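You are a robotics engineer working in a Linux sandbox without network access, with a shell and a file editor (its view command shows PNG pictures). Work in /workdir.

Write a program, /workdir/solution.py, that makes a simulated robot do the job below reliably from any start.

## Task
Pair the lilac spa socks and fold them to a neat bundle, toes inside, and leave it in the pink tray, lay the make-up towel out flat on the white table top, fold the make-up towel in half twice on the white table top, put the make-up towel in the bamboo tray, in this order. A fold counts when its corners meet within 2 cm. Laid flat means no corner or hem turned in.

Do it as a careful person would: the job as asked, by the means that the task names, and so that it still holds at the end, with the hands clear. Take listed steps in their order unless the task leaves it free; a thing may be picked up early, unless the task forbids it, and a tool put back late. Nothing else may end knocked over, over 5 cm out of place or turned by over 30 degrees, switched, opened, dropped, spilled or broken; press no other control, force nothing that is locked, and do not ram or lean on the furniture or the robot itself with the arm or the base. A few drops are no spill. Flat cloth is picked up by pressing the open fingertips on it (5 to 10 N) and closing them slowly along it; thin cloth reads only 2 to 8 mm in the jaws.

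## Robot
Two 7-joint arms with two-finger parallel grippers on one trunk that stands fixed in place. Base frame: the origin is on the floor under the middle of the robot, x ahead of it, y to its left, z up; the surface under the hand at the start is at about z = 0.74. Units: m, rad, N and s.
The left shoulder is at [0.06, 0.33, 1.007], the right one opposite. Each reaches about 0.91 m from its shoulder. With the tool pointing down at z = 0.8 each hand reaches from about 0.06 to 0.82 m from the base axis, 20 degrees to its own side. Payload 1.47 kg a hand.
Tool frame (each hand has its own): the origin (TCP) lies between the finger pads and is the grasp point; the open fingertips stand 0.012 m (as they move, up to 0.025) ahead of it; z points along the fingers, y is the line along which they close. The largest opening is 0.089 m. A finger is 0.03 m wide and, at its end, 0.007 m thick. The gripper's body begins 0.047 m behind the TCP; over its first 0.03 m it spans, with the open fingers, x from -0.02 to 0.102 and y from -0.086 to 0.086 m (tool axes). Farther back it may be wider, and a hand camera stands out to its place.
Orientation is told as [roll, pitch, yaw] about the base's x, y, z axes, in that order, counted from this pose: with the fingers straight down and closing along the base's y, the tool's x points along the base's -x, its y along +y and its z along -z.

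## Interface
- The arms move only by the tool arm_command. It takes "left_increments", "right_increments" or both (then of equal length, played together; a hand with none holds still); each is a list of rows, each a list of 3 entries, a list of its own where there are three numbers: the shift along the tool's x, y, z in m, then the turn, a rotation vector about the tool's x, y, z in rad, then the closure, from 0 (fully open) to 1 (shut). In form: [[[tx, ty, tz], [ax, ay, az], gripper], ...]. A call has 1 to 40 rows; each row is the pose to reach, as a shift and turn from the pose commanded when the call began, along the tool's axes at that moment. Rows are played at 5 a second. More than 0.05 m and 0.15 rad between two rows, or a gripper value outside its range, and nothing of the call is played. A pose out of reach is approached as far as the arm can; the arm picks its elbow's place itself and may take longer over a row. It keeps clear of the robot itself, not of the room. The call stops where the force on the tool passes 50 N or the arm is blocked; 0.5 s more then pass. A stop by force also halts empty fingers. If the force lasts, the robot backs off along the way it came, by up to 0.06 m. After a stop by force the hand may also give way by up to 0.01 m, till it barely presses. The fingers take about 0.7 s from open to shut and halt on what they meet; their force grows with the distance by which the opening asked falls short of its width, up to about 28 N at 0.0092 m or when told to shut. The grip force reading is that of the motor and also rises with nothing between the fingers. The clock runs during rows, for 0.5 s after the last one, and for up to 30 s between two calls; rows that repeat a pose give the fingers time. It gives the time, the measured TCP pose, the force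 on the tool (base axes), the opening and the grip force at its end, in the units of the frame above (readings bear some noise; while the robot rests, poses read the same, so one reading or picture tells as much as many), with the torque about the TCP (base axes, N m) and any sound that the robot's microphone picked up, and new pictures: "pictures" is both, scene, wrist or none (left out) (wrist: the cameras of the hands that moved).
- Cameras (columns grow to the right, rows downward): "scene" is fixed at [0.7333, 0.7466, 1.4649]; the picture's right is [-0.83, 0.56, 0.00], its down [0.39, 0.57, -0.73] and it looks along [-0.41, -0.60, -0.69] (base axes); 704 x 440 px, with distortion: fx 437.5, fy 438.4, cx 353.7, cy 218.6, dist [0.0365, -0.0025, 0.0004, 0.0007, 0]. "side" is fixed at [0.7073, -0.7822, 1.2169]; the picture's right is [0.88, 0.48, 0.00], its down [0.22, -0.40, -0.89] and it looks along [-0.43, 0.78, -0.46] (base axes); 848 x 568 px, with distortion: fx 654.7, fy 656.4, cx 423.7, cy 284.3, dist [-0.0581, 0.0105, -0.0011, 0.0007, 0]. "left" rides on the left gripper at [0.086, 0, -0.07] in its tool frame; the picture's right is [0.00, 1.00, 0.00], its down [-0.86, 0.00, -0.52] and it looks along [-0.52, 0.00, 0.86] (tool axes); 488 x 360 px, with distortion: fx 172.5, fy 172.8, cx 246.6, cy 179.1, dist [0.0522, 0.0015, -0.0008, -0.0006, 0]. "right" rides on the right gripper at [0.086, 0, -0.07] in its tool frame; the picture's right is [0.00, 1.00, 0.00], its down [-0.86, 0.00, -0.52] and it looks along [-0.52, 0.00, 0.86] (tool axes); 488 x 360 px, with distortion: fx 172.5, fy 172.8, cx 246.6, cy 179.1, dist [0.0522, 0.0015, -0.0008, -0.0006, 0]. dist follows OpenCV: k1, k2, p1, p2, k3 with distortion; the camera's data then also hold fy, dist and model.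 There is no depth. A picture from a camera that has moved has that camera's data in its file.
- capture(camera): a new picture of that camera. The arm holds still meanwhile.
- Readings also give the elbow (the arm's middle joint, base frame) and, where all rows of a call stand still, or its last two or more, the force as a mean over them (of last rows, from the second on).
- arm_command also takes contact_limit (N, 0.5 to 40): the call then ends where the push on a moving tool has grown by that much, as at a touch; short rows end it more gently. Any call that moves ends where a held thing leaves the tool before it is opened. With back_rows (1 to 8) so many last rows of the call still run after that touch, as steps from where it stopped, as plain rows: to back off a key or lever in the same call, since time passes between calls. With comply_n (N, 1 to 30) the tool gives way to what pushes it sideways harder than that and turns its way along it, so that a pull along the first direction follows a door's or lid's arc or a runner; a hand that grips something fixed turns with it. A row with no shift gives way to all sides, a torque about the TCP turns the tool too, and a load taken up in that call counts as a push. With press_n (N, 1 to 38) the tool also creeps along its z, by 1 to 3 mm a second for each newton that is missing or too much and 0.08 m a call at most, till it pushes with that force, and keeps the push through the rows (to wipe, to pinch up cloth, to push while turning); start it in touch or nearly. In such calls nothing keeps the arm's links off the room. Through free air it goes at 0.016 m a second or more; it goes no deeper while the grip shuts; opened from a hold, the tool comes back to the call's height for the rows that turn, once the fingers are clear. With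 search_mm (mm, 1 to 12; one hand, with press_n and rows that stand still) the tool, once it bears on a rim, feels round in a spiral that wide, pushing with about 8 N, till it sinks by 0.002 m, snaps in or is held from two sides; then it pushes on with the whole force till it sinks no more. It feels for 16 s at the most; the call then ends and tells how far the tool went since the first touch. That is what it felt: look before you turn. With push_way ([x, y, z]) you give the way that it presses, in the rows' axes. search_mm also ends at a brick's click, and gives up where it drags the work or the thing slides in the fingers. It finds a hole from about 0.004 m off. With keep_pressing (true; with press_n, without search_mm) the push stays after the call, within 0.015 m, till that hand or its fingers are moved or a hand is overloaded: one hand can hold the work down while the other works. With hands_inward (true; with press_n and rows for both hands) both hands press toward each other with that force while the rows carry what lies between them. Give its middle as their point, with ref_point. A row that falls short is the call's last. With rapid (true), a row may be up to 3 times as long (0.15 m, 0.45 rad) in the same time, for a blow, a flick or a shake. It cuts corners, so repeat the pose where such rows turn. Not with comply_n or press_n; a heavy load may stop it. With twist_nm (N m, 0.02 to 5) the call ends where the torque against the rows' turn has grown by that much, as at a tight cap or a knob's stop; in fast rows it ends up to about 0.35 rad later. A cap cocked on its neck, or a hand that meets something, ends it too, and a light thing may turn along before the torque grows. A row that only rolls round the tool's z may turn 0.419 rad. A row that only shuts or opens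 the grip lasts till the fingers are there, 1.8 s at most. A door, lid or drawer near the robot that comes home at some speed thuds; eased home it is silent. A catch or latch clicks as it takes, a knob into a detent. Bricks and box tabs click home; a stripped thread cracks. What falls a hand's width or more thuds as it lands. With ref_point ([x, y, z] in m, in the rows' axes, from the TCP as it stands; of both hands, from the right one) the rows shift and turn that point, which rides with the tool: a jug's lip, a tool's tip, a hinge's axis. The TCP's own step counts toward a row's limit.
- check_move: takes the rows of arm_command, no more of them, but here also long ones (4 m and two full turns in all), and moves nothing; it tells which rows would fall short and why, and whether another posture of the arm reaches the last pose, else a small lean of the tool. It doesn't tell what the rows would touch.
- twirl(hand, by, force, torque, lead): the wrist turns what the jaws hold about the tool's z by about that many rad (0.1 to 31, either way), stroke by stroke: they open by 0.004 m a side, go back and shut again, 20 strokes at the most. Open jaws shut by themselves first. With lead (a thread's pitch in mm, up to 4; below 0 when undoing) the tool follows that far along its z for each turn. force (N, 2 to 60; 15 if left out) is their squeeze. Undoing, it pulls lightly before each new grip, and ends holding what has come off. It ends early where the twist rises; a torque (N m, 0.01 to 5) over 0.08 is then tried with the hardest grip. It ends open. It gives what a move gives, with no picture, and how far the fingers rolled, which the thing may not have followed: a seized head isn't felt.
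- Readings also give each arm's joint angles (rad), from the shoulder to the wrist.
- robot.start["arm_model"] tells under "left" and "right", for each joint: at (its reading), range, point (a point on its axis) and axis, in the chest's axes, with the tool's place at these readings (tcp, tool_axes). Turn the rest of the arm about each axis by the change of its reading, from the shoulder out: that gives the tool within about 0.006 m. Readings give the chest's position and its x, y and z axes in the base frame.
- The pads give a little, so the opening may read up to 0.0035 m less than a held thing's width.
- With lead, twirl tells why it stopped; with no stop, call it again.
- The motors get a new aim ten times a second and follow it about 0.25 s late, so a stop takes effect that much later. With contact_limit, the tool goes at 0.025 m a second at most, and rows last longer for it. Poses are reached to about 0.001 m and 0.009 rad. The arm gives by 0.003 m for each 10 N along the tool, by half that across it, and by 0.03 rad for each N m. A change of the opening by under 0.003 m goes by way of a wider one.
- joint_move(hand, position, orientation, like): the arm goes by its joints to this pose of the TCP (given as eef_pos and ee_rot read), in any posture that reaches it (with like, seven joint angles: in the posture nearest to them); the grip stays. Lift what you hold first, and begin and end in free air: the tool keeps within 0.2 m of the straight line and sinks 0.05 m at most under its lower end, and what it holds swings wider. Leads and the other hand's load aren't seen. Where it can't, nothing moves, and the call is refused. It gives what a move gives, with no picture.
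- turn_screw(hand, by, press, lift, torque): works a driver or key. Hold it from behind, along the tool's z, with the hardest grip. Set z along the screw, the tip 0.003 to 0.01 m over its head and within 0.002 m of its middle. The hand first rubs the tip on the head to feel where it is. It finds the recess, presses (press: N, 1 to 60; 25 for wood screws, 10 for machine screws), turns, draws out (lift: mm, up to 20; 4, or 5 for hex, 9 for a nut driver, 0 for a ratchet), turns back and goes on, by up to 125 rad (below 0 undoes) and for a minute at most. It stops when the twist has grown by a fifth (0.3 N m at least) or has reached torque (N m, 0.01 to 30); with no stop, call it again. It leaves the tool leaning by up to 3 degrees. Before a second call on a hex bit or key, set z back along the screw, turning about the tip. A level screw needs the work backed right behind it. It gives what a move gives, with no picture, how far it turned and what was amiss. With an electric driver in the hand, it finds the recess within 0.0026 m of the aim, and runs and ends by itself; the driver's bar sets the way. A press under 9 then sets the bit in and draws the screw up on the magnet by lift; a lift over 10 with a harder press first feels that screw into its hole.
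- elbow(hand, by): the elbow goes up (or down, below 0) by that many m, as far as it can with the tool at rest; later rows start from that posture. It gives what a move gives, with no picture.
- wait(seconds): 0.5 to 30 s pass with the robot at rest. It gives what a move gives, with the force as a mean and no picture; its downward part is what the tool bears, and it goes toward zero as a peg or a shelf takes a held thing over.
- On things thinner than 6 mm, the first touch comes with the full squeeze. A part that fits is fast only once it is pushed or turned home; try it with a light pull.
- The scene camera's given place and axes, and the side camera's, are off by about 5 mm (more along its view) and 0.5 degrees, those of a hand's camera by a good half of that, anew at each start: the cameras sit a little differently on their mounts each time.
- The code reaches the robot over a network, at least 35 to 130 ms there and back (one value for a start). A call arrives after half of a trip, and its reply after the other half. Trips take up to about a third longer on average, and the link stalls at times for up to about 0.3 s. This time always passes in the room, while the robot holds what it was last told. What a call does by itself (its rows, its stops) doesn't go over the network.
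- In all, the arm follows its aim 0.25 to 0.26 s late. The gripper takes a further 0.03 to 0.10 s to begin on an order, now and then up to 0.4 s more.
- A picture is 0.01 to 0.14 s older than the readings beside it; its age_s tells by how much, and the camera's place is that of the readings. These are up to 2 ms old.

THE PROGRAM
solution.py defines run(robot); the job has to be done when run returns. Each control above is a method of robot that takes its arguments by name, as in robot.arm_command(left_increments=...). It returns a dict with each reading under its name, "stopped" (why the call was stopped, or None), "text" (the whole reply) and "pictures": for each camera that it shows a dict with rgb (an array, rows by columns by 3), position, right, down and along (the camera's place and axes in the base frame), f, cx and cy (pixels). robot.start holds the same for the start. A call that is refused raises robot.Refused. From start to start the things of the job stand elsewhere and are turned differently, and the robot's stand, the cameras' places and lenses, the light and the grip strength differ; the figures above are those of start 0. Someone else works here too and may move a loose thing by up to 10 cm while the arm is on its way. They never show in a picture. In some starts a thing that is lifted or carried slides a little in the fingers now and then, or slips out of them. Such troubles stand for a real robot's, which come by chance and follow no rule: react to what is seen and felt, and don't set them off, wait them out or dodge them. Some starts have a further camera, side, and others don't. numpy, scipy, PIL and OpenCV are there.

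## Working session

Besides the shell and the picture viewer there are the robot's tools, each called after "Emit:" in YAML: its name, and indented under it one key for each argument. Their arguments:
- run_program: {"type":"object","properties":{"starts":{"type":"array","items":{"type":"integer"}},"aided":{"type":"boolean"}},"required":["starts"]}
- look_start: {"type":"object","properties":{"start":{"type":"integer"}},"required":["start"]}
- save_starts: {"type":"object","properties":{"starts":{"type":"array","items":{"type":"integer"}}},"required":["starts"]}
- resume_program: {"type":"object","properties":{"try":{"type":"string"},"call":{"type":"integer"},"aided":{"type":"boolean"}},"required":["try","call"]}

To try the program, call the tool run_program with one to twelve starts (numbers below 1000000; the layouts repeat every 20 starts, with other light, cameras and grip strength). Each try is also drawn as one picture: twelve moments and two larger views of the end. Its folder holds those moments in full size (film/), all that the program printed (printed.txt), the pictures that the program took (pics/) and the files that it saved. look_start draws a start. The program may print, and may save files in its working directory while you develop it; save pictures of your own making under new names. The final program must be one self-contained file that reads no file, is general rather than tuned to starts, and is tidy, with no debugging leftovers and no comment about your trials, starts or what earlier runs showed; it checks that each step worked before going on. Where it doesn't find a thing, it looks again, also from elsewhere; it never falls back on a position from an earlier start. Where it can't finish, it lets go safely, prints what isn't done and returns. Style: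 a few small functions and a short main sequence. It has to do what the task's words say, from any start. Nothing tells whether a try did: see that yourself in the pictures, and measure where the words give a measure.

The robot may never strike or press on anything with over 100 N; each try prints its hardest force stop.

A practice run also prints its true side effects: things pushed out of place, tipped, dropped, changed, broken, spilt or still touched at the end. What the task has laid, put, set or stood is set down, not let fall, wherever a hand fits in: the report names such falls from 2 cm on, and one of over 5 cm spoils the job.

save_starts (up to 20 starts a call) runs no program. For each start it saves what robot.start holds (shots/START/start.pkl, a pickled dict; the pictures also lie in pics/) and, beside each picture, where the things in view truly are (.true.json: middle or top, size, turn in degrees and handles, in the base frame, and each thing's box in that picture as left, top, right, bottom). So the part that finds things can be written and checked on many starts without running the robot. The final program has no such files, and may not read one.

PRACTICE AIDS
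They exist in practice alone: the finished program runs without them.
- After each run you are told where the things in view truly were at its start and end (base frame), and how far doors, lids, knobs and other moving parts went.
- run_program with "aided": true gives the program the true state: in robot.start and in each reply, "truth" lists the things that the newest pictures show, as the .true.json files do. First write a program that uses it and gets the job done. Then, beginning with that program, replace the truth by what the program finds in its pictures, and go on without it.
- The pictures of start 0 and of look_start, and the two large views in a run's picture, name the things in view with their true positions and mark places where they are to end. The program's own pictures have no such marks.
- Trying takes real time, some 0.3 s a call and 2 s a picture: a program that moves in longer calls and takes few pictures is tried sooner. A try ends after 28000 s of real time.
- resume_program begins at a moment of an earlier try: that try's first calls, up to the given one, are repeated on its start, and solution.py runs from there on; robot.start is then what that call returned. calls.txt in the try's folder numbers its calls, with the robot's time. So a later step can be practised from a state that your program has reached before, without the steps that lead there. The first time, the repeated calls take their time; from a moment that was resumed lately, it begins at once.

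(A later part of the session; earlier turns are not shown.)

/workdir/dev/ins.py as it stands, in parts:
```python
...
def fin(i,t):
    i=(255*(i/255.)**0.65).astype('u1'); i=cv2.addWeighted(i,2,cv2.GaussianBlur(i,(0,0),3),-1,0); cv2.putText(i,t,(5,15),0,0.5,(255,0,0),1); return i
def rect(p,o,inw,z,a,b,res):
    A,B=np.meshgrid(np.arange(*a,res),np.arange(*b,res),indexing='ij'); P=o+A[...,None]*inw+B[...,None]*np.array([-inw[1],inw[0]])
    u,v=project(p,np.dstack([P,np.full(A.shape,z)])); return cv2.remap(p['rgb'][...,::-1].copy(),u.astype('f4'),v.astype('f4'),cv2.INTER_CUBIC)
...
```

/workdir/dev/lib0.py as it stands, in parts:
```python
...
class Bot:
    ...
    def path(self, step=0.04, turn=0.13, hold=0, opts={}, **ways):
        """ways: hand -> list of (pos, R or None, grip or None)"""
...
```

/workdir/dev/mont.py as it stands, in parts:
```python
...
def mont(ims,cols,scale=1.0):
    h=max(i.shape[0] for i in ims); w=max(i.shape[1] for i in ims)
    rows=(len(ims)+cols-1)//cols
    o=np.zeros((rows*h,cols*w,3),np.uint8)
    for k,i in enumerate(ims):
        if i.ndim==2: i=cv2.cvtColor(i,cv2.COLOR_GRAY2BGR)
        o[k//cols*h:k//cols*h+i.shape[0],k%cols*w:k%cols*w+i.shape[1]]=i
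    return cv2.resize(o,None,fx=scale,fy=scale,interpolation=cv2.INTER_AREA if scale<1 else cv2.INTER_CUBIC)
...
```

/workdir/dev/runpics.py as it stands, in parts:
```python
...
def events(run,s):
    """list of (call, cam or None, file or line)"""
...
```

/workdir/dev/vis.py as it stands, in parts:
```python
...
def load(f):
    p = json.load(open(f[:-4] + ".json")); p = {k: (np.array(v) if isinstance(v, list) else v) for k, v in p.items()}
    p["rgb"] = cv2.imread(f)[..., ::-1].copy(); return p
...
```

View /workdir/dev/a.png

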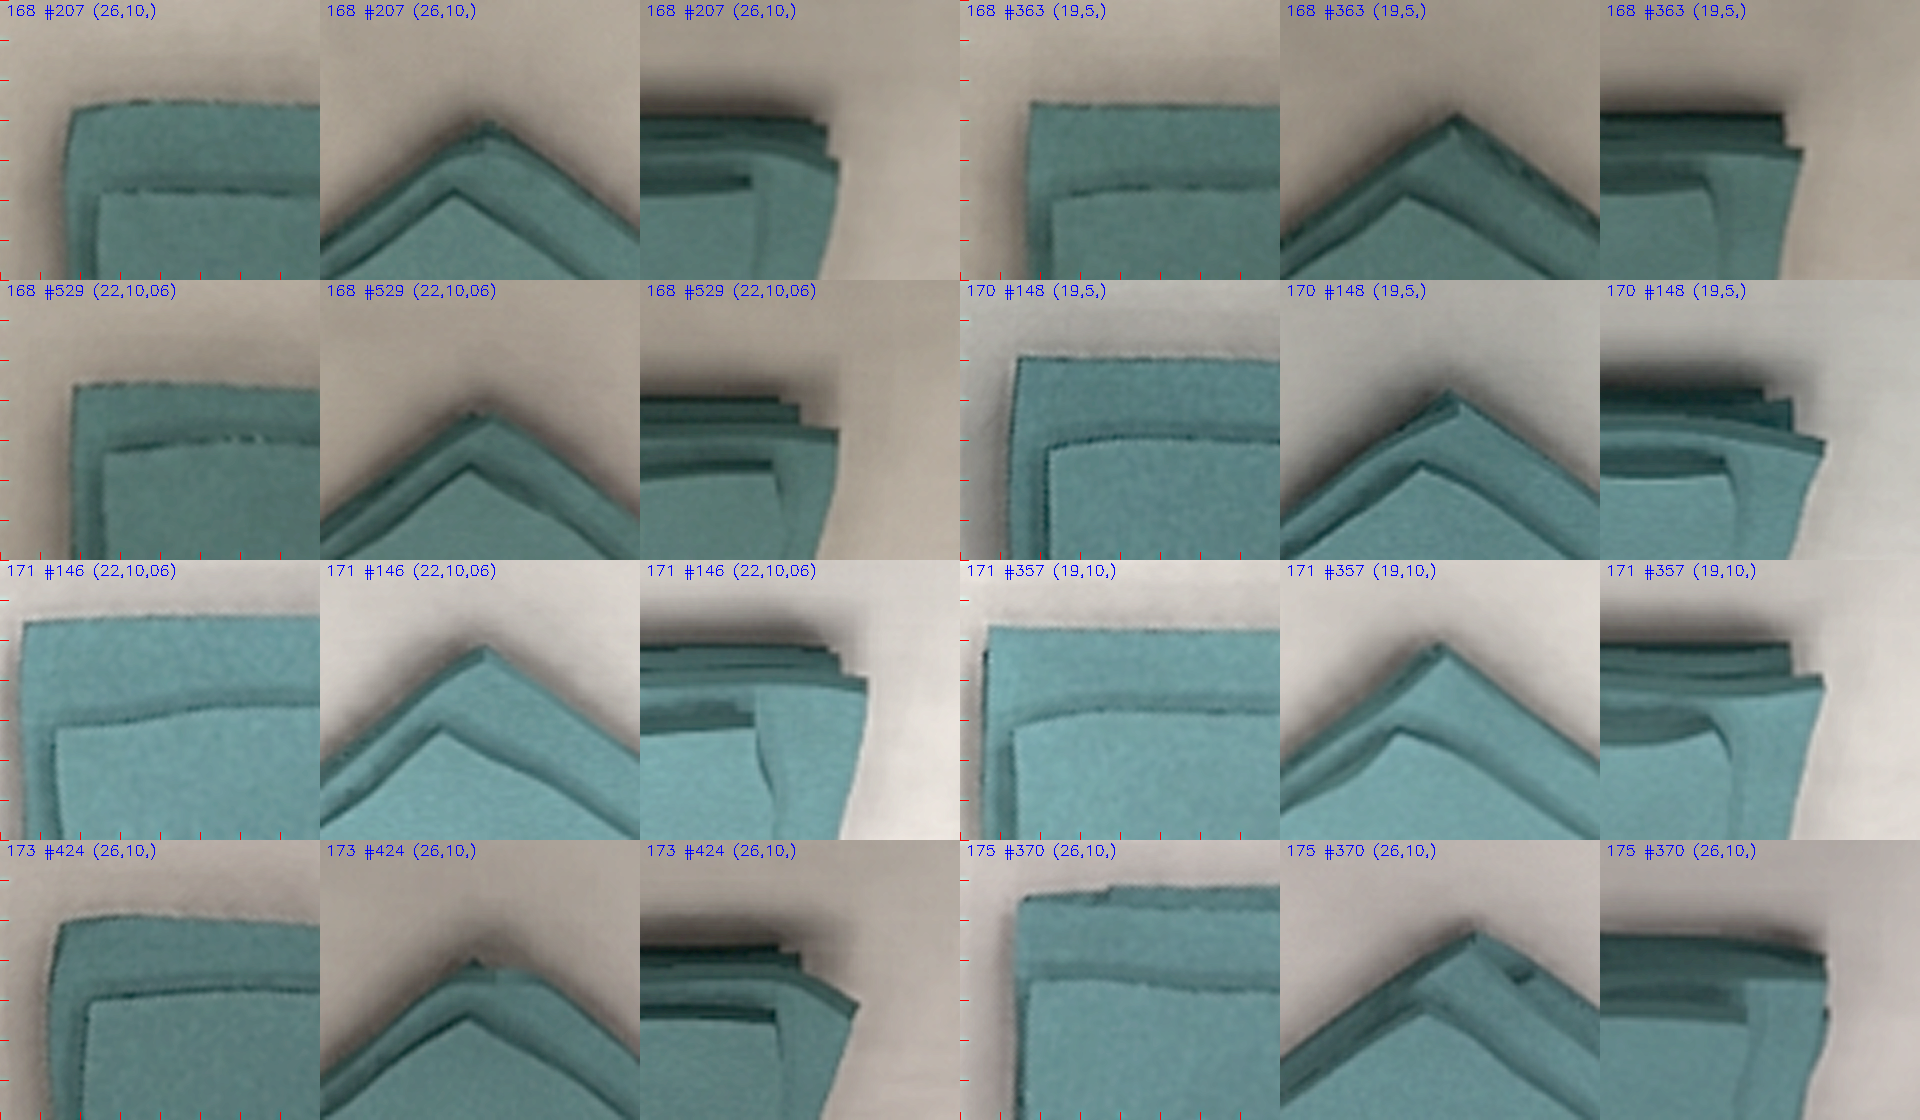

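```bash
cd /workdir; cat dev/z3.py dev/runpics.py dev/d1.py dev/cp.py; grep -n -A32 'FOLD' runs/019_start168/log.txt | sed -n 1,36p | cut -c1-330
```

```text
# z3.py run cols k starts : k-th right-hand picture of each fold 2, with pinch readings
import sys,re; sys.path.insert(0,'/workdir/dev')
from ins import *
run=sys.argv[1]; ims=[]; K=[int(k) for k in sys.argv[3].split(',')]
for s in sys.argv[4:]:
    R=None; out=[]
    for m,c,l in events(run,s):
        if not c and l.startswith('FOLD'): R=[]; out.append((l[5:].strip(),R))
        if c=='right' and R is not None: R.append((m,l))
    L=open(f'/workdir/runs/{run}_start{s}/log.txt').read().split('\nFOLD')[1:]
    for (v,R),txt in zip(out,L):
        if len(R)<=max(K): continue
        th=re.findall(r'THICK (\S+)',txt)[:2]; pr=[l for l in txt.split('\n') if 'press_n' in l][:3]
        print(s,R[1][0],v,th,[re.findall(r'R p=\[.*?, .*?, (.*?)\].*?F=(\[.*?\]) w=([\d.]+)',l) for l in pr[:2]])
        for k in K:
            m,f=R[k]; p=load(f); im=np.ascontiguousarray(p['rgb'][...,::-1])
            i=cv2.resize(cv2.getRectSubPix(im,(150,75),{0:(246,165),1:(280,185),2:(246,185),3:(220,185),4:(236,190)}[k]),(450,225),interpolation=cv2.INTER_CUBIC)
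            ims.append(fin(i,f"{s} #{m} {v}"))
cv2.imwrite('/workdir/dev/a.png',mont(ims,int(sys.argv[2])))
import glob,re,os
def events(run,s):
    """list of (call, cam or None, file or line)"""
    d=f'/workdir/runs/{run}_start{s}/'; fs=[f for f in sorted(glob.glob(d+'pics/*.png')) if not os.path.basename(f).startswith('000')]; out=[]; n=0
    for l in open(d+'log.txt'):
        m=re.match(r'  #(\d+) (\w+)? ?(\w+)?',l)
        if m:
            n=int(m.group(1))
            if m.group(2)=='capture' and fs: out.append((n,m.group(3),fs.pop(0)))
        else: out.append((n,None,l))
    return out
# side view of the free edge after fold 1
import sys,re; sys.path.insert(0,'/workdir/dev')
from vis import *; from mont import mont; from runpics import *
run=sys.argv[1]; ims=[]
for s in sys.argv[3:]:
    last=None; k=0
    lines={int(m[1]):l for l in open(f'/workdir/runs/{run}_start{s}/log.txt') if (m:=re.match(r'  #(\d+) capture',l))}
    seen=set()
    for n,c,l in events(run,s):
        if c=='side': last=(n,l)
        elif not c and re.match(r'LOOK \d+ 1 0\.0[67]',l) and last[0] not in seen and k<2:
            seen.add(last[0]); k+=1
            t=eval(re.search(r"\('make', (.*?), None\)",lines[last[0]])[1]); C=np.array(sorted(t[1],key=lambda p:p[1])[:2])
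            p=load(last[1])
            if p['position'][1]>0: continue
            P=C.mean(0); u,v=project(p,P); r=int(0.17*p['f']/np.linalg.norm(P-p['position']))
            i=cv2.getRectSubPix(np.ascontiguousarray(p['rgb'][...,::-1]),(2*r,int(0.8*r)),(float(u),float(v)))
            i=cv2.resize(i,(900,360),interpolation=cv2.INTER_CUBIC); i=(255*(i/255.)**0.55).astype('u1'); i=cv2.addWeighted(i,2,cv2.GaussianBlur(i,(0,0),3),-1,0); cv2.putText(i,f'{s} #{last[0]}',(5,15),0,0.5,(0,0,255),1); ims.append(i)
print(len(ims))
cv2.imwrite('/workdir/dev/a.png',mont(ims[:10],int(sys.argv[2])))
# cp.py run cols width crop(x0,x1,y0,y1 | -) start:cam:from:to ...  (negative from = last k pictures)
import sys,cv2; sys.path.insert(0,'/workdir/dev')
import numpy as np
from mont import mont; from runpics import *
run=sys.argv[1]; cols=int(sys.argv[2]); w=int(sys.argv[3]); crop=sys.argv[4]; ims=[]
for a in sys.argv[5:]:
    s,cam,lo,hi=(a.split(':')+[''])[:4]; lo=int(lo); ev=[e for e in events(run,s) if e[1] and (cam=='' or e[1] in cam.split(','))]
    ev=ev[lo:(int(hi) if hi else None)] if lo<0 else [e for e in ev if lo<=e[0]<=int(hi or lo)]
    for n,c,f in ev:
        i=cv2.imread(f)
        if crop!='-':
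            x0,x1,y0,y1=map(int,crop.split(',')); i=i[y0:y1,x0:x1]
        i=(255*(i/255.)**0.75).astype('u1')
        k=w/i.shape[1]; i=cv2.resize(i,None,fx=k,fy=k,interpolation=cv2.INTER_AREA if k<1 else cv2.INTER_CUBIC)
        cv2.putText(i,f'{s} #{n}',(5,15),0,0.5,(0,0,255),1); ims.append(i)
cv2.imwrite('/workdir/dev/a.png',mont(ims,cols))
202:FOLD (0.026, 10, 0.0)
203-  #165 [321.0|4] arm 14  L p=[0.494, -0.0111, 1.077] r=[0.002, -0.002, 1.578] q=[0.4, 0.3, 0.3, 1.4, -0.1, 1.5, -0.8] F=[-0.2, 0.3, 1.1] w=0.0886 g=0.0 R p=[0.3821, -0.3907, 1.166] r=[0.005, -0.005, -3.134] q=[0.6, -0.5, -0.5, 1.9, -0.2, 1.7, 0.1] F=[-0.7, -0.6, -0.4] w=0.0888 g=0.1
204-  #166 capture left pic 56 ('lila', [0.312, 0.464, 0.776], [[0.258, 0.433, 0.757], [0.366, 0.422, 0.748], [0.387, 0.472, 0.769], [0.249, 0.506, 0.763]], 0.827, None) ('lila', [0.413, -0.606, 0.8], [[0.369, -0.56, 0.805], [0.384, -0.653, 0.813], [0.475, -0.631, 0.809], [0.462, -0.547, 0.78]], 0.845, None) ('make', [0.498, -0.
205-  #167 [326.4|4] arm 21  L p=[0.4939, -0.0123, 1.0744] r=[0.004, -0.004, -1.953] q=[0.6, 0.3, 0.0, 1.4, -0.0, 1.5, 1.9] F=[0.8, 0.0, -0.2] w=0.0886 g=0.0 R p=[0.38, -0.3903, 1.1645] r=[0.0, -0.002, -3.14] q=[0.6, -0.5, -0.5, 1.9, -0.2, 1.7, 0.1] F=[0.2, -0.2, 0.3] w=0.0888 g=0.1
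206-  #168 [328.4|2] arm 3  L p=[0.4943, -0.0118, 1.0739] r=[-0.004, 0.005, -1.564] q=[0.7, 0.3, -0.0, 1.4, 0.0, 1.5, 2.2] F=[0.8, -0.2, 0.0] w=0.0886 g=0.1 R p=[0.3797, -0.3897, 1.165] r=[-0.005, 0.0, 3.138] q=[0.6, -0.5, -0.5, 1.9, -0.2, 1.7, 0.1] F=[-0.3, -0.2, 0.0] w=0.0888 g=0.1
207-  #169 capture left pic 57 ('lila', [0.312, 0.464, 0.776], [[0.258, 0.433, 0.757], [0.366, 0.422, 0.748], [0.387, 0.472, 0.769], [0.249, 0.506, 0.763]], 0.827, None) ('lila', [0.413, -0.606, 0.8], [[0.369, -0.56, 0.805], [0.384, -0.653, 0.813], [0.475, -0.631, 0.809], [0.462, -0.547, 0.78]], 0.845, None) ('make', [0.498, -0.
208-SIGHT [[0.2963, 0.2359, 0.9473], [0.2961, 0.2332, 0.9578]]
209-  #170 [332.4|3] arm 12  L p=[0.6356, 0.0726, 0.8812] r=[-0.043, 0.002, -1.548] q=[0.5, 0.7, -0.1, 1.3, 0.1, 1.2, 2.0] F=[-0.5, 0.2, -0.3] w=0.0426 g=0.1 R p=[0.6407, -0.0997, 0.8808] r=[0.047, 0.002, 1.592] q=[0.6, 0.7, -0.3, 1.4, 0.2, 1.2, 1.8] F=[-0.3, -0.2, 0.2] w=0.038 g=0.1
210-  #171 capture left pic 58 ('lila', [0.312, 0.464, 0.776], [[0.258, 0.433, 0.757], [0.366, 0.422, 0.748], [0.387, 0.472, 0.769], [0.249, 0.506, 0.763]], 0.827, None) ('lila', [0.413, -0.606, 0.8], [[0.369, -0.56, 0.805], [0.384, -0.653, 0.813], [0.475, -0.631, 0.809], [0.462, -0.547, 0.78]], 0.845, None) ('make', [0.498, -0.
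211-UNMOVED left 0.003
212-  #172 capture right pic 59 ('lila', [0.312, 0.464, 0.776], [[0.258, 0.433, 0.757], [0.366, 0.422, 0.748], [0.387, 0.472, 0.769], [0.249, 0.506, 0.763]], 0.827, None) ('lila', [0.413, -0.606, 0.8], [[0.369, -0.56, 0.805], [0.384, -0.653, 0.813], [0.475, -0.631, 0.809], [0.462, -0.547, 0.78]], 0.845, None) ('make', [0.498, -0
213-UNMOVED right 0.0014
214-  #173 [335.4|5] arm 5  L p=[0.633, 0.0725, 0.7756] r=[-0.054, -0.004, -1.548] q=[0.5, 0.8, -0.1, 1.4, 0.1, 1.0, 2.0] F=[0.3, 0.4, 0.3] w=0.0426 g=0.1 R p=[0.6384, -0.0981, 0.7761] r=[0.059, 0.0, 1.592] q=[0.6, 0.8, -0.3, 1.4, 0.3, 1.0, 1.8] F=[-0.1, 0.1, -0.1] w=0.038 g=0.0
215-  #174 [336.8|4] arm 4 {'press_n': 10} L p=[0.634, 0.0722, 0.7684] r=[-0.054, -0.004, -1.55] q=[0.5, 0.8, -0.1, 1.4, 0.1, 0.9, 2.0] F=[-1.7, 2.7, 8.0] w=0.0427 g=1.2 R p=[0.6388, -0.0978, 0.7688] r=[0.059, -0.002, 1.592] q=[0.6, 0.8, -0.3, 1.4, 0.3, 1.0, 1.8] F=[-0.6, -1.7, 8.8] w=0.0385 g=1.7
216-THICK 0.0065 0.007 [ 0. -0.]
217-THICK 0.0064 0.007 [ 0. -0.]
218-  #175 capture right pic 60 ('lila', [0.312, 0.464, 0.776], [[0.258, 0.433, 0.757], [0.366, 0.422, 0.748], [0.387, 0.472, 0.769], [0.249, 0.506, 0.763]], 0.827, None) ('lila', [0.413, -0.606, 0.8], [[0.369, -0.56, 0.805], [0.384, -0.653, 0.813], [0.475, -0.631, 0.809], [0.462, -0.547, 0.78]], 0.845, None) ('make', [0.498, -0
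219-  #176 [340.0|13] arm 8  L p=[0.6303, 0.0711, 0.7682] r=[-0.215, -0.002, -1.552] q=[0.4, 0.9, -0.0, 1.2, 0.1, 1.2, 1.9] F=[3.0, -1.0, 8.5] w=0.0226 g=3.8 R p=[0.6355, -0.0976, 0.768] r=[0.231, -0.002, 1.59] q=[0.5, 1.0, -0.3, 1.2, 0.3, 1.3, 1.8] F=[2.7, 0.1, 6.2] w=0.0206 g=5.1
220-  #177 capture right pic 61 ('lila', [0.312, 0.464, 0.776], [[0.258, 0.433, 0.757], [0.366, 0.422, 0.748], [0.387, 0.472, 0.769], [0.249, 0.506, 0.763]], 0.827, None) ('lila', [0.413, -0.606, 0.8], [[0.369, -0.56, 0.805], [0.384, -0.653, 0.813], [0.475, -0.631, 0.809], [0.462, -0.547, 0.78]], 0.845, None) ('make', [0.499, -0
221-  #178 [347.9|38] arm 7  L p=[0.6227, 0.0723, 0.7679] r=[-0.364, -0.005, -1.552] q=[0.4, 1.1, -0.0, 0.9, 0.2, 1.5, 1.9] F=[-0.2, -0.8, 6.9] w=0.005 g=27.5 R p=[0.6308, -0.0959, 0.7679] r=[0.361, -0.005, 1.595] q=[0.5, 1.1, -0.2, 0.9, 0.3, 1.5, 1.8] F=[0.7, 2.3, 7.7] w=0.0085 g=8.4
222-  #179 [348.9|5] arm 2  L p=[0.6217, 0.0729, 0.7741] r=[-0.368, -0.001, -1.55] q=[0.4, 1.1, -0.0, 0.9, 0.2, 1.5, 1.9] F=[-0.7, -1.5, 0.3] w=0.0048 g=27.8 R p=[0.6291, -0.0974, 0.7748] r=[0.365, 0.0, 1.592] q=[0.5, 1.1, -0.2, 0.9, 0.3, 1.5, 1.8] F=[-0.7, 0.6, 1.9] w=0.0069 g=4.1
223-  #180 capture left pic 62 ('lila', [0.312, 0.464, 0.776], [[0.258, 0.433, 0.757], [0.366, 0.422, 0.748], [0.387, 0.472, 0.769], [0.249, 0.506, 0.763]], 0.827, None) ('lila', [0.413, -0.606, 0.8], [[0.369, -0.56, 0.805], [0.384, -0.653, 0.813], [0.475, -0.631, 0.809], [0.462, -0.547, 0.78]], 0.845, None) ('make', [0.496, -0.
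224-  #181 capture right pic 63 ('lila', [0.312, 0.464, 0.776], [[0.258, 0.433, 0.757], [0.366, 0.422, 0.748], [0.387, 0.472, 0.769], [0.249, 0.506, 0.763]], 0.827, None) ('lila', [0.413, -0.606, 0.8], [[0.369, -0.56, 0.805], [0.384, -0.653, 0.813], [0.475, -0.631, 0.809], [0.462, -0.547, 0.78]], 0.845, None) ('make', [0.496, -0
225-  #182 capture side pic 64 ('lila', [0.312, 0.464, 0.776], [[0.258, 0.433, 0.757], [0.366, 0.422, 0.748], [0.387, 0.472, 0.769], [0.249, 0.506, 0.763]], 0.827, None) ('lila', [0.413, -0.606, 0.8], [[0.369, -0.56, 0.805], [0.384, -0.653, 0.813], [0.475, -0.631, 0.809], [0.462, -0.547, 0.78]], 0.845, None) ('make', [0.496, -0.
226-  #183 [353.6|17] arm 12  L p=[0.4256, 0.0706, 0.8478] r=[0.133, 0.005, -1.56] q=[0.7, 0.1, -0.0, 2.4, -0.1, 0.6, 2.3] F=[-0.5, -0.5, 0.4] w=0.0048 g=27.6 R p=[0.415, -0.1014, 0.8542] r=[-0.131, 0.005, 1.586] q=[0.9, -0.0, -0.3, 2.5, -0.2, 0.6, 2.3] F=[0.2, 0.3, -0.2] w=0.0035 g=27.7
227-  #184 capture left pic 65 ('lila', [0.312, 0.464, 0.776], [[0.258, 0.433, 0.757], [0.366, 0.422, 0.748], [0.387, 0.472, 0.769], [0.249, 0.506, 0.763]], 0.827, None) ('lila', [0.413, -0.606, 0.8], [[0.369, -0.56, 0.805], [0.384, -0.653, 0.813], [0.475, -0.631, 0.809], [0.462, -0.547, 0.78]], 0.845, None) ('make', [0.436, -0.
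228-  #185 capture right pic 66 ('lila', [0.312, 0.464, 0.776], [[0.258, 0.433, 0.757], [0.366, 0.422, 0.748], [0.387, 0.472, 0.769], [0.249, 0.506, 0.763]], 0.827, None) ('lila', [0.413, -0.606, 0.8], [[0.369, -0.56, 0.805], [0.384, -0.653, 0.813], [0.475, -0.631, 0.809], [0.462, -0.547, 0.78]], 0.845, None) ('make', [0.436, -0
229-  #186 capture side pic 67 ('lila', [0.312, 0.464, 0.776], [[0.258, 0.433, 0.757], [0.366, 0.422, 0.748], [0.387, 0.472, 0.769], [0.249, 0.506, 0.763]], 0.827, None) ('lila', [0.413, -0.606, 0.8], [[0.369, -0.56, 0.805], [0.384, -0.653, 0.813], [0.475, -0.631, 0.809], [0.462, -0.547, 0.78]], 0.845, None) ('make', [0.436, -0.
230-  #187 [355.6|7] arm 5  L p=[0.3767, 0.0682, 0.7865] r=[0.202, -0.002, -1.561] q=[0.7, 0.1, -0.0, 2.6, -0.4, 0.3, 2.7] F=[-0.2, -2.5, 2.7] w=0.0048 g=27.7 R p=[0.3637, -0.1045, 0.7859] r=[-0.201, -0.007, 1.586] q=[0.9, 0.0, -0.2, 2.7, -0.4, 0.3, 2.6] F=[-0.1, 2.2, 1.1] w=0.0035 g=27.5
231-  #188 capture left pic 68 ('lila', [0.312, 0.464, 0.776], [[0.258, 0.433, 0.757], [0.366, 0.422, 0.748], [0.387, 0.472, 0.769], [0.249, 0.506, 0.763]], 0.827, None) ('lila', [0.413, -0.606, 0.8], [[0.369, -0.56, 0.805], [0.384, -0.653, 0.813], [0.475, -0.631, 0.809], [0.462, -0.547, 0.78]], 0.845, None) ('make', [0.425, -0.
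232-  #189 capture right pic 69 ('lila', [0.312, 0.464, 0.776], [[0.258, 0.433, 0.757], [0.366, 0.422, 0.748], [0.387, 0.472, 0.769], [0.249, 0.506, 0.763]], 0.827, None) ('lila', [0.413, -0.606, 0.8], [[0.369, -0.56, 0.805], [0.384, -0.653, 0.813], [0.475, -0.631, 0.809], [0.462, -0.547, 0.78]], 0.845, None) ('make', [0.425, -0
233-  #190 capture side pic 70 ('lila', [0.312, 0.464, 0.776], [[0.258, 0.433, 0.757], [0.366, 0.422, 0.748], [0.387, 0.472, 0.769], [0.249, 0.506, 0.763]], 0.827, None) ('lila', [0.413, -0.606, 0.8], [[0.369, -0.56, 0.805], [0.384, -0.653, 0.813], [0.475, -0.631, 0.809], [0.462, -0.547, 0.78]], 0.845, None) ('make', [0.425, -0.
234-  #191 [358.0|9] arm 7  L p=[0.3314, 0.0713, 0.7924] r=[-0.004, 0.0, -1.562] q=[0.7, 0.0, 0.1, 2.6, 0.0, 0.5, 2.3] F=[-0.5, 0.2, 0.7] w=0.0253 g=0.0 R p=[0.3213, -0.1041, 0.7921] r=[-0.002, 0.004, 1.585] q=[0.9, -0.1, -0.2, 2.7, -0.0, 0.5, 2.3] F=[1.1, -0.6, -0.1] w=0.0246 g=0.1
--
391:FOLD (0.019, 5, 0.0)
392-  #322 [592.1|4] arm 14  L p=[0.4953, -0.0083, 1.0753] r=[0.003, 0.0, 1.557] q=[0.2, 0.3, 0.5, 1.4, -0.2, 1.5, -0.8] F=[0.6, -0.5, 0.0] w=0.0885 g=0.1 R p=[0.3801, -0.3893, 1.1636] r=[0.002, -0.002, -3.135] q=[0.3, -0.5, -0.3, 1.9, -0.2, 1.7, -0.0] F=[0.3, -0.1, -0.8] w=0.0889 g=0.1
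```

```bash
cd /workdir; cat > dev/z5.py <<'EOF'
# z5.py run cols k,k starts[:n]: k-th right-hand pictures of each fold 2
import sys,re; sys.path.insert(0,'/workdir/dev')
from ins import *
run=sys.argv[1]; ims=[]; K=[int(k) for k in sys.argv[3].split(',')]
for a in sys.argv[4:]:
    s,*w=a.split(':'); R=None; out=[]
    for m,c,l in events(run,s):
        if not c and l.startswith('FOLD'): R=[]; out.append((l[5:].strip(),R))
        if c=='right' and R is not None: R.append((m,l))
    for j,(v,R) in enumerate(out):
        if len(R)<=max(K) or (w and str(j) not in w): continue
        for k in K:
            m,f=R[k]; p=load(f); im=np.ascontiguousarray(p['rgb'][...,::-1])
            i=cv2.resize(cv2.getRectSubPix(im,(126,70),{0:(246,165),1:(256,195),2:(256,195),3:(266,190),4:(246,185),5:(226,185),6:(246,195)}[k]),(378,210),interpolation=cv2.INTER_CUBIC)
            ims.append(fin(i,f"{s} #{m} {v}"))
cv2.imwrite('/workdir/dev/a.png',mont(ims,int(sys.argv[2])))
EOF
python dev/z5.py 019 5 1,2,3,4,5 168 170:0 171
```

```text
(no output)
```

View /workdir/dev/a.png

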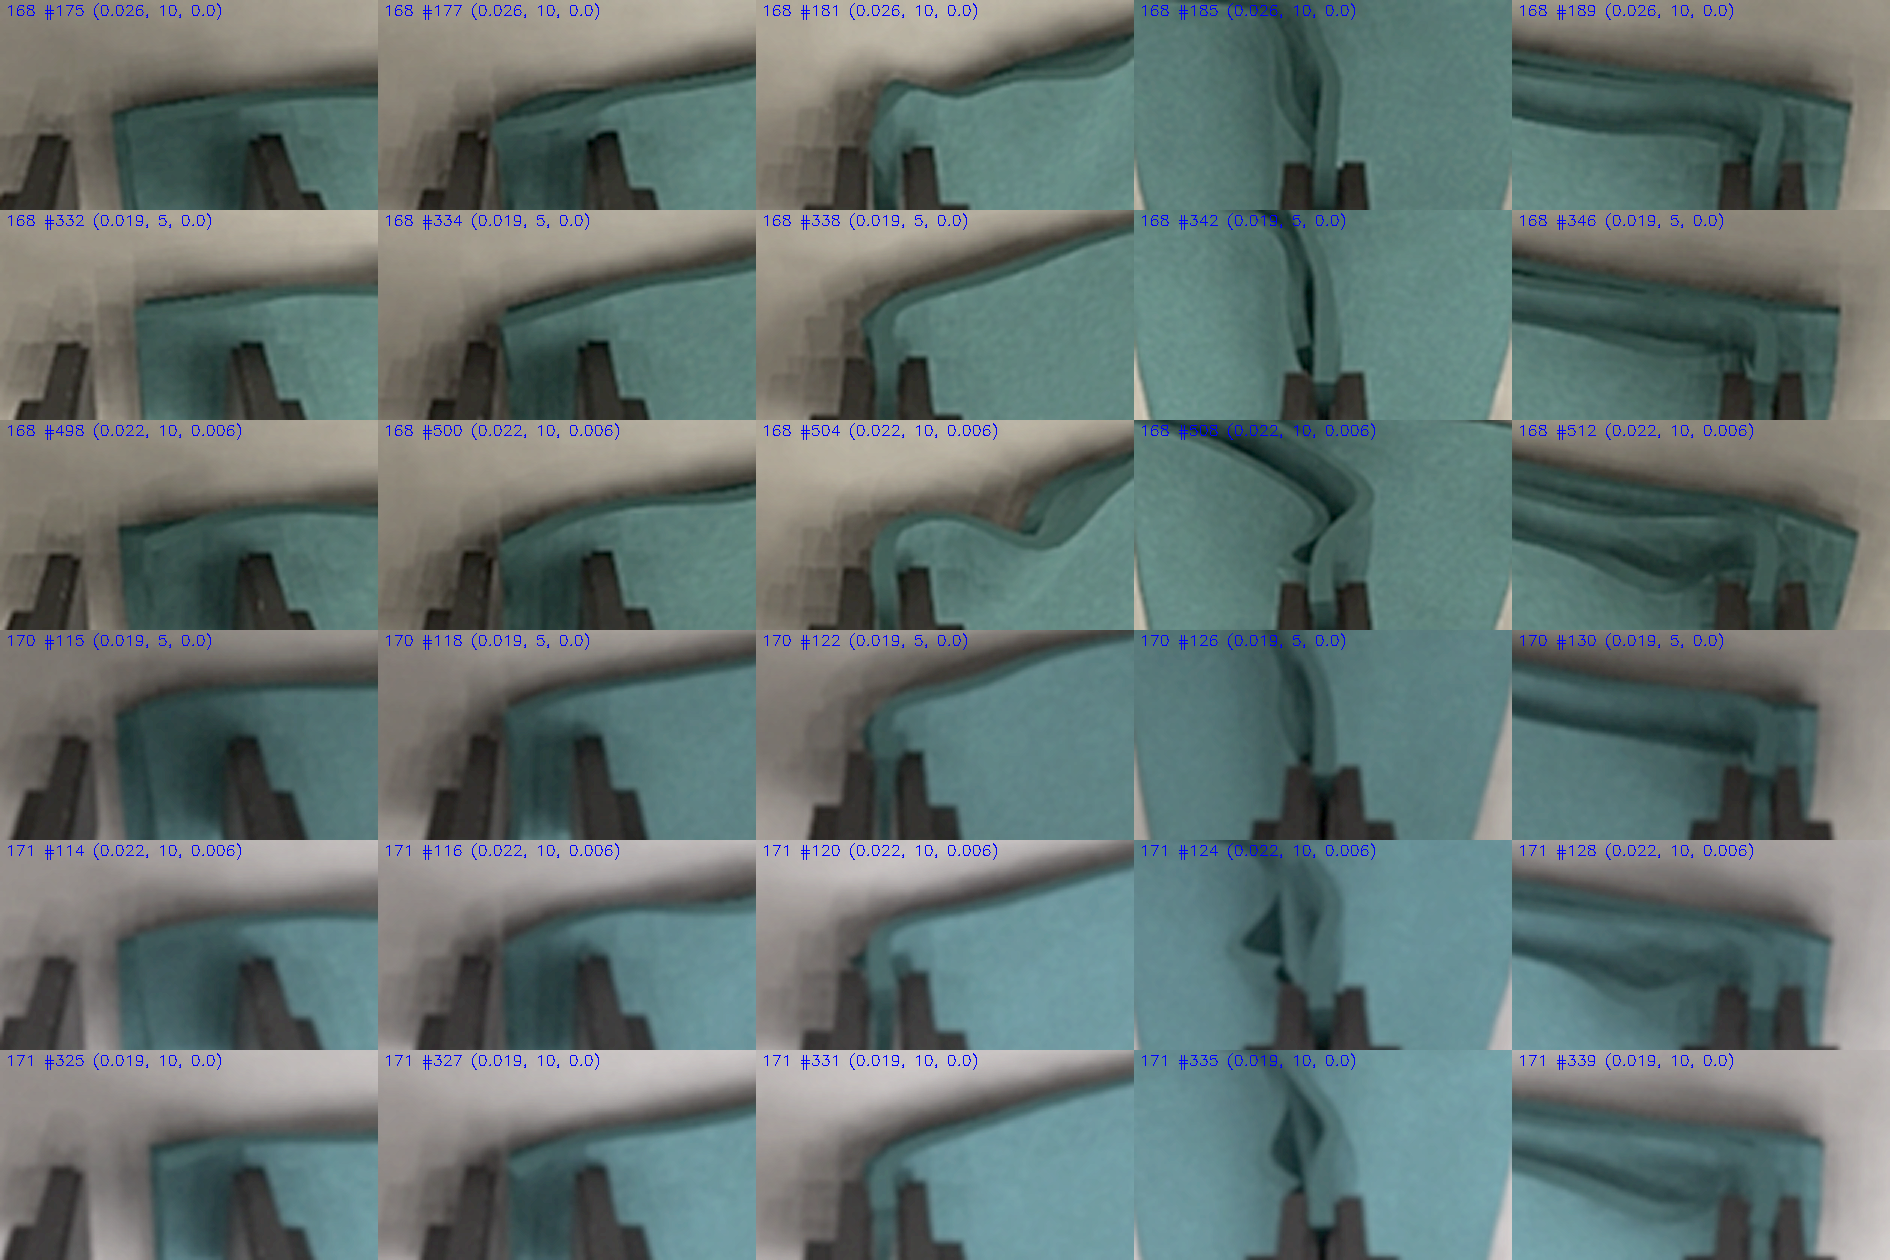

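```bash
cd /workdir; cat > dev/h1.py <<'EOF'
# h1.py run cols starts : rectified view of each first fold (survey pictures)
import sys,re; sys.path.insert(0,'/workdir/dev')
from ins import *
run=sys.argv[1]; ims=[]
for s in sys.argv[3:]:
    last={}; seen=None
    for n,c,l in events(run,s):
        if c: last[c]=l
        elif l.startswith('CREASE'): seen=np.array([float(v) for v in l[8:-2].split()])
        elif l.startswith('LOOK') and seen is not None:
            p=load(last['right']); i=rect(p,seen,np.array([1.,0]),0.745,(-0.185,0.185),(-0.27,0.03),0.0013)
            ims.append(fin(i,f"{s} #{n} "+' '.join(l.split()[4:6]))); seen=None
print(len(ims)); cv2.imwrite('/workdir/dev/a.png',mont(ims,int(sys.argv[2])))
EOF
S="161 168 170 171 173 175 176 178 164 165 167 179"; python dev/h1.py 019 8 $S
```

```text
29
```

View /workdir/dev/a.png

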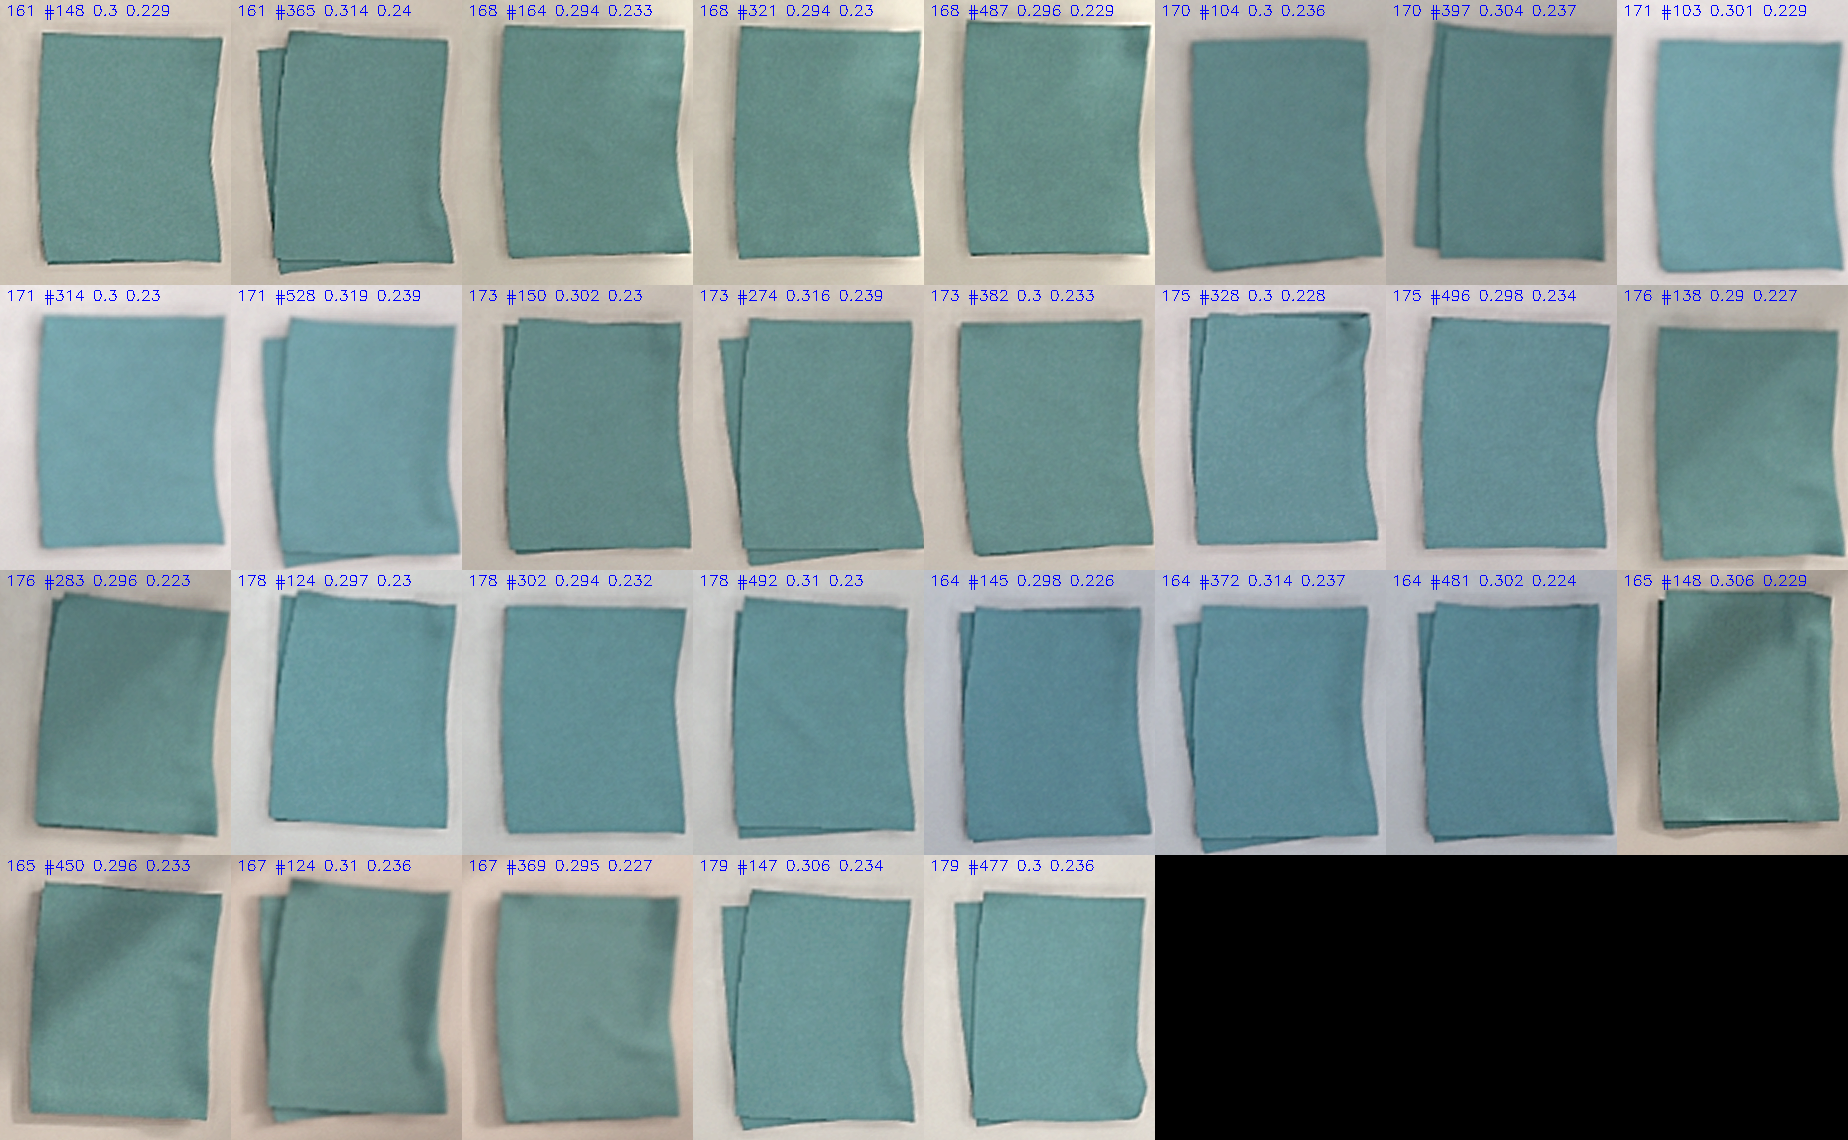

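```bash
cd /workdir; cat > dev/h2.py <<'EOF'
# h2.py run starts : true pleat places for each first fold
import sys,re,numpy as np
run=sys.argv[1]
def truth(l):
    m=re.search(r"\('make', (.*?), None\)",l); return eval(m[1]) if m else None
for s in sys.argv[2:]:
    L=open(f'/workdir/runs/{run}_start{s}/log.txt').read().split('\n')
    for i,l in enumerate(L):
        if re.match(r'THICK \S+ 0.0 ',l) and re.match(r'THICK \S+ 0.0 ',L[i+1]):
            C=np.array(next(truth(x) for x in L[i::-1] if 'capture' in x and truth(x))[1])[:,:2]
            far=C[np.argsort(C[:,0])[2:]]; near=C[np.argsort(C[:,0])[:2]]; out=[]
            P=lambda x:[np.array(eval(p)) for p in re.findall(r'p=(\[.*?\])',x)]
            before,after,lift=P(L[i-1]),P(L[i+2]),P(L[i+3]); W=re.findall(r'w=([\d.]+)',L[i+3]); R=[np.array(eval(p)) for p in re.findall(r'r=(\[.*?\])',L[i+2])]
            for k,h in enumerate((far,near)):
                h=h[np.argsort(h[:,1])]; a=(h[1]-h[0])/np.linalg.norm(h[1]-h[0]); o=np.array([a[1],-a[0]])*(1-2*k)
                from scipy.spatial.transform import Rotation
                z=(Rotation.from_euler('xyz',R[k]).as_matrix()@np.diag([-1,1,-1]))[:2,2]*0.025
                out.append(f"e={1000*(before[k][:2]+z-h.mean(0))@a:5.1f}/{1000*(after[k][:2]+z-h.mean(0))@a:5.1f} in={-1000*(after[k][:2]+z-h.mean(0))@o:4.1f} len={np.linalg.norm(h[1]-h[0]):.3f} w={W[k]}")
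            look=next((x for x in L[i:] if x.startswith('LOOK')),'')
            print(s,' | '.join(out),look.split()[1:2],look.split()[4:6])
EOF
S="161 168 170 171 173 175 176 178 164 165 167 179"; python dev/h2.py 019 $S; echo; python dev/h2.py 018 $S
```

```text
161 e= -6.7/ -6.0 in= 0.6 len=0.455 w=0.0044 | e= -4.7/ -3.4 in=31.7 len=0.446 w=0.0062 ['148'] ['0.3', '0.229']
161 e= -6.0/ -6.2 in= 1.3 len=0.457 w=0.0056 | e= -9.2/ -9.0 in=26.1 len=0.444 w=0.0063 ['365'] ['0.314', '0.24']
168 e= -7.4/ -7.0 in= 5.2 len=0.457 w=0.0045 | e= -5.3/ -4.2 in=27.4 len=0.445 w=0.0049 ['164'] ['0.294', '0.233']
168 e= -6.9/ -6.7 in= 8.7 len=0.457 w=0.0044 | e= -6.2/ -4.7 in=28.7 len=0.447 w=0.0044 ['321'] ['0.294', '0.23']
168 e= -5.8/ -5.9 in= 6.6 len=0.457 w=0.0048 | e= -8.3/ -6.8 in=20.9 len=0.443 w=0.0042 ['487'] ['0.296', '0.229']
170 e= -7.4/ -6.5 in=-0.1 len=0.457 w=0.0064 | e= -9.0/ -7.4 in=24.1 len=0.449 w=0.0043 ['104'] ['0.3', '0.236']
170 e= -9.4/-10.8 in=-5.4 len=0.457 w=0.0043 | e= -6.6/ -5.7 in=35.1 len=0.436 w=0.0072 ['397'] ['0.304', '0.237']
171 e= -8.8/ -8.5 in=-4.9 len=0.456 w=0.006 | e= -4.8/ -3.4 in=26.8 len=0.440 w=0.0066 ['103'] ['0.301', '0.229']
171 e= -7.1/ -7.3 in=18.4 len=0.450 w=0.006 | e= -7.9/ -7.2 in= 9.2 len=0.458 w=0.006 ['314'] ['0.3', '0.23']
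171 e= -6.2/ -5.9 in=-3.1 len=0.456 w=0.0047 | e= -8.3/ -9.1 in=30.0 len=0.440 w=0.0065 ['528'] ['0.319', '0.239']
173 e= -4.2/ -3.1 in=-1.4 len=0.458 w=0.0055 | e= -8.2/ -7.0 in=26.9 len=0.445 w=0.006 ['150'] ['0.302', '0.23']
173 e= -2.2/ -1.9 in=-6.3 len=0.457 w=0.0062 | e= -7.8/ -8.0 in=27.5 len=0.446 w=0.0061 ['274'] ['0.316', '0.239']
173 e= -5.5/ -5.3 in=-0.7 len=0.455 w=0.0062 | e= -7.5/ -6.2 in=26.4 len=0.445 w=0.0063 ['382'] ['0.3', '0.233']
175 e= -6.7/ -6.7 in=17.8 len=0.440 w=0.0045 | e= -8.2/ -8.7 in= 4.8 len=0.454 w=0.0049 ['328'] ['0.3', '0.228']
175 e= -6.3/ -6.4 in=-1.6 len=0.455 w=0.0041 | e= -9.5/ -9.1 in=24.3 len=0.439 w=0.0045 ['496'] ['0.298', '0.234']
176 e= -4.8/ -5.0 in= 1.5 len=0.457 w=0.0048 | e= -7.8/ -6.6 in=31.0 len=0.435 w=0.0046 ['138'] ['0.29', '0.227']
176 e= -6.3/ -6.5 in= 1.2 len=0.456 w=0.0049 | e=-10.2/ -9.5 in=22.4 len=0.441 w=0.0046 ['283'] ['0.296', '0.223']
178 e= -7.8/ -7.7 in= 2.3 len=0.456 w=0.0045 | e= -8.1/ -6.7 in=29.2 len=0.448 w=0.0045 ['124'] ['0.297', '0.23']
178 e= -6.7/ -5.9 in= 4.6 len=0.456 w=0.0044 | e= -7.1/ -6.2 in=28.9 len=0.446 w=0.0043 ['302'] ['0.294', '0.232']
178 e= -8.3/ -7.5 in= 2.6 len=0.457 w=0.0045 | e= -7.5/ -6.7 in=31.4 len=0.440 w=0.006 ['492'] ['0.31', '0.23']
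164 e= -5.9/ -5.1 in=-1.4 len=0.459 w=0.0063 | e= -3.0/ -2.6 in=29.4 len=0.443 w=0.0049 ['145'] ['0.298', '0.226']
164 e= -6.3/ -5.7 in=-2.0 len=0.458 w=0.006 | e= -7.3/ -7.3 in=31.0 len=0.444 w=0.006 ['372'] ['0.314', '0.237']
164 e= -6.9/ -7.2 in=-2.6 len=0.457 w=0.0061 | e= -7.4/ -7.0 in=34.1 len=0.445 w=0.0046 ['481'] ['0.302', '0.224']
165 e=-10.0/-10.2 in=20.6 len=0.434 w=0.0046 | e= -7.4/ -6.7 in= 7.4 len=0.458 w=0.0064 ['148'] ['0.306', '0.229']
165 e= -5.9/ -5.4 in=-11.0 len=0.456 w=0.0065 | e= -8.2/ -7.3 in=35.3 len=0.437 w=0.0069 ['450'] ['0.296', '0.233']
167 e= -5.7/ -5.4 in= 1.8 len=0.457 w=0.0067 | e= -7.1/ -6.8 in=28.1 len=0.444 w=0.0043 ['124'] ['0.31', '0.236']
167 e= -6.1/ -5.8 in= 0.6 len=0.458 w=0.0046 | e= -5.1/ -4.3 in=23.9 len=0.446 w=0.0043 ['369'] ['0.295', '0.227']
179 e= -7.0/ -7.1 in= 1.7 len=0.458 w=0.0042 | e= -9.7/-10.4 in=27.9 len=0.447 w=0.0065 ['147'] ['0.306', '0.234']
179 e= -9.8/ -9.5 in= 2.0 len=0.458 w=0.0059 | e= -9.7/-10.1 in=28.9 len=0.448 w=0.0068 ['477'] ['0.3', '0.236']

161 e= -3.2/ -2.7 in= 1.8 len=0.456 w=0.0061 | e= -2.6/ -1.5 in=26.7 len=0.448 w=0.0062 ['124'] ['0.299', '0.225']
161 e= -5.0/ -4.8 in= 0.1 len=0.457 w=0.0055 | e= -3.2/ -2.5 in=26.8 len=0.446 w=0.0045 ['360'] ['0.294', '0.231']
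168 e= -5.4/ -4.8 in=27.1 len=0.448 w=0.0047 | e= -4.0/ -2.5 in= 2.5 len=0.457 w=0.0044 ['159'] ['0.298', '0.23']
168 e= -5.5/ -5.2 in= 9.2 len=0.458 w=0.0073 | e= -1.8/ -1.5 in=27.1 len=0.440 w=0.0048 ['437'] ['0.297', '0.229']
170 e= -4.7/ -4.4 in=-2.1 len=0.458 w=0.0044 | e=-10.1/-10.0 in=29.7 len=0.444 w=0.0043 ['124'] ['0.309', '0.238']
170 e= -3.7/ -3.1 in=-0.2 len=0.457 w=0.0042 | e= -2.5/ -1.7 in=29.9 len=0.440 w=0.0067 ['377'] ['0.302', '0.225']
171 e= -2.7/ -2.2 in=-1.2 len=0.457 w=0.0059 | e= -3.7/ -2.1 in=31.0 len=0.448 w=0.0047 ['123'] ['0.299', '0.227']
171 e= -3.5/ -3.7 in=-3.3 len=0.456 w=0.0047 | e= -7.5/ -7.3 in=27.4 len=0.442 w=0.0061 ['401'] ['0.298', '0.231']
173 e= -4.7/ -5.0 in=-0.2 len=0.455 w=0.0066 | e= -1.7/ -0.4 in=34.1 len=0.440 w=0.0061 ['116'] ['0.296', '0.234']
173 e= -4.8/ -4.6 in=-4.2 len=0.457 w=0.006 | e= -6.1/ -5.3 in=21.3 len=0.436 w=0.0061 ['392'] ['0.297', '0.228']
175 e= -1.5/ -1.2 in= 0.5 len=0.456 w=0.0066 | e= -4.1/ -2.8 in=31.9 len=0.441 w=0.0043 ['128'] ['0.302', '0.232']
175 e= -4.0/ -3.3 in=-2.7 len=0.457 w=0.0062 | e= -2.2/ -1.4 in=32.5 len=0.444 w=0.0067 ['355'] ['0.301', '0.232']
176 e= -1.4/ -1.8 in=-1.6 len=0.457 w=0.0048 | e= -6.1/ -4.8 in=31.5 len=0.449 w=0.0047 ['105'] ['0.296', '0.22']
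178 e= -4.9/ -4.7 in= 2.3 len=0.458 w=0.0068 | e= -4.8/ -3.9 in=26.3 len=0.447 w=0.0066 ['137'] ['0.296', '0.229']
178 e= -1.9/ -1.9 in=22.4 len=0.446 w=0.0066 | e= -2.1/ -0.6 in= 8.2 len=0.457 w=0.0064 ['398'] ['0.294', '0.233']
164 e= -2.7/ -1.9 in=-0.1 len=0.455 w=0.0044 | e= -1.8/ -0.9 in=35.3 len=0.446 w=0.0063 ['229'] ['0.304', '0.225']
165 e= -6.8/ -6.8 in=-9.6 len=0.454 w=0.0066 | e= -5.1/ -4.2 in=35.6 len=0.435 w=0.0062 ['127'] ['0.302', '0.23']
167 e= -3.2/ -3.3 in=-0.2 len=0.456 w=0.0044 | e= -1.8/ -0.2 in=25.5 len=0.440 w=0.0044 ['210'] ['0.296', '0.217']
179 e= -5.6/ -4.7 in= 3.2 len=0.460 w=0.0059 | e= -1.4/ -0.3 in=32.1 len=0.448 w=0.0066 ['211'] ['0.29', '0.224']
```

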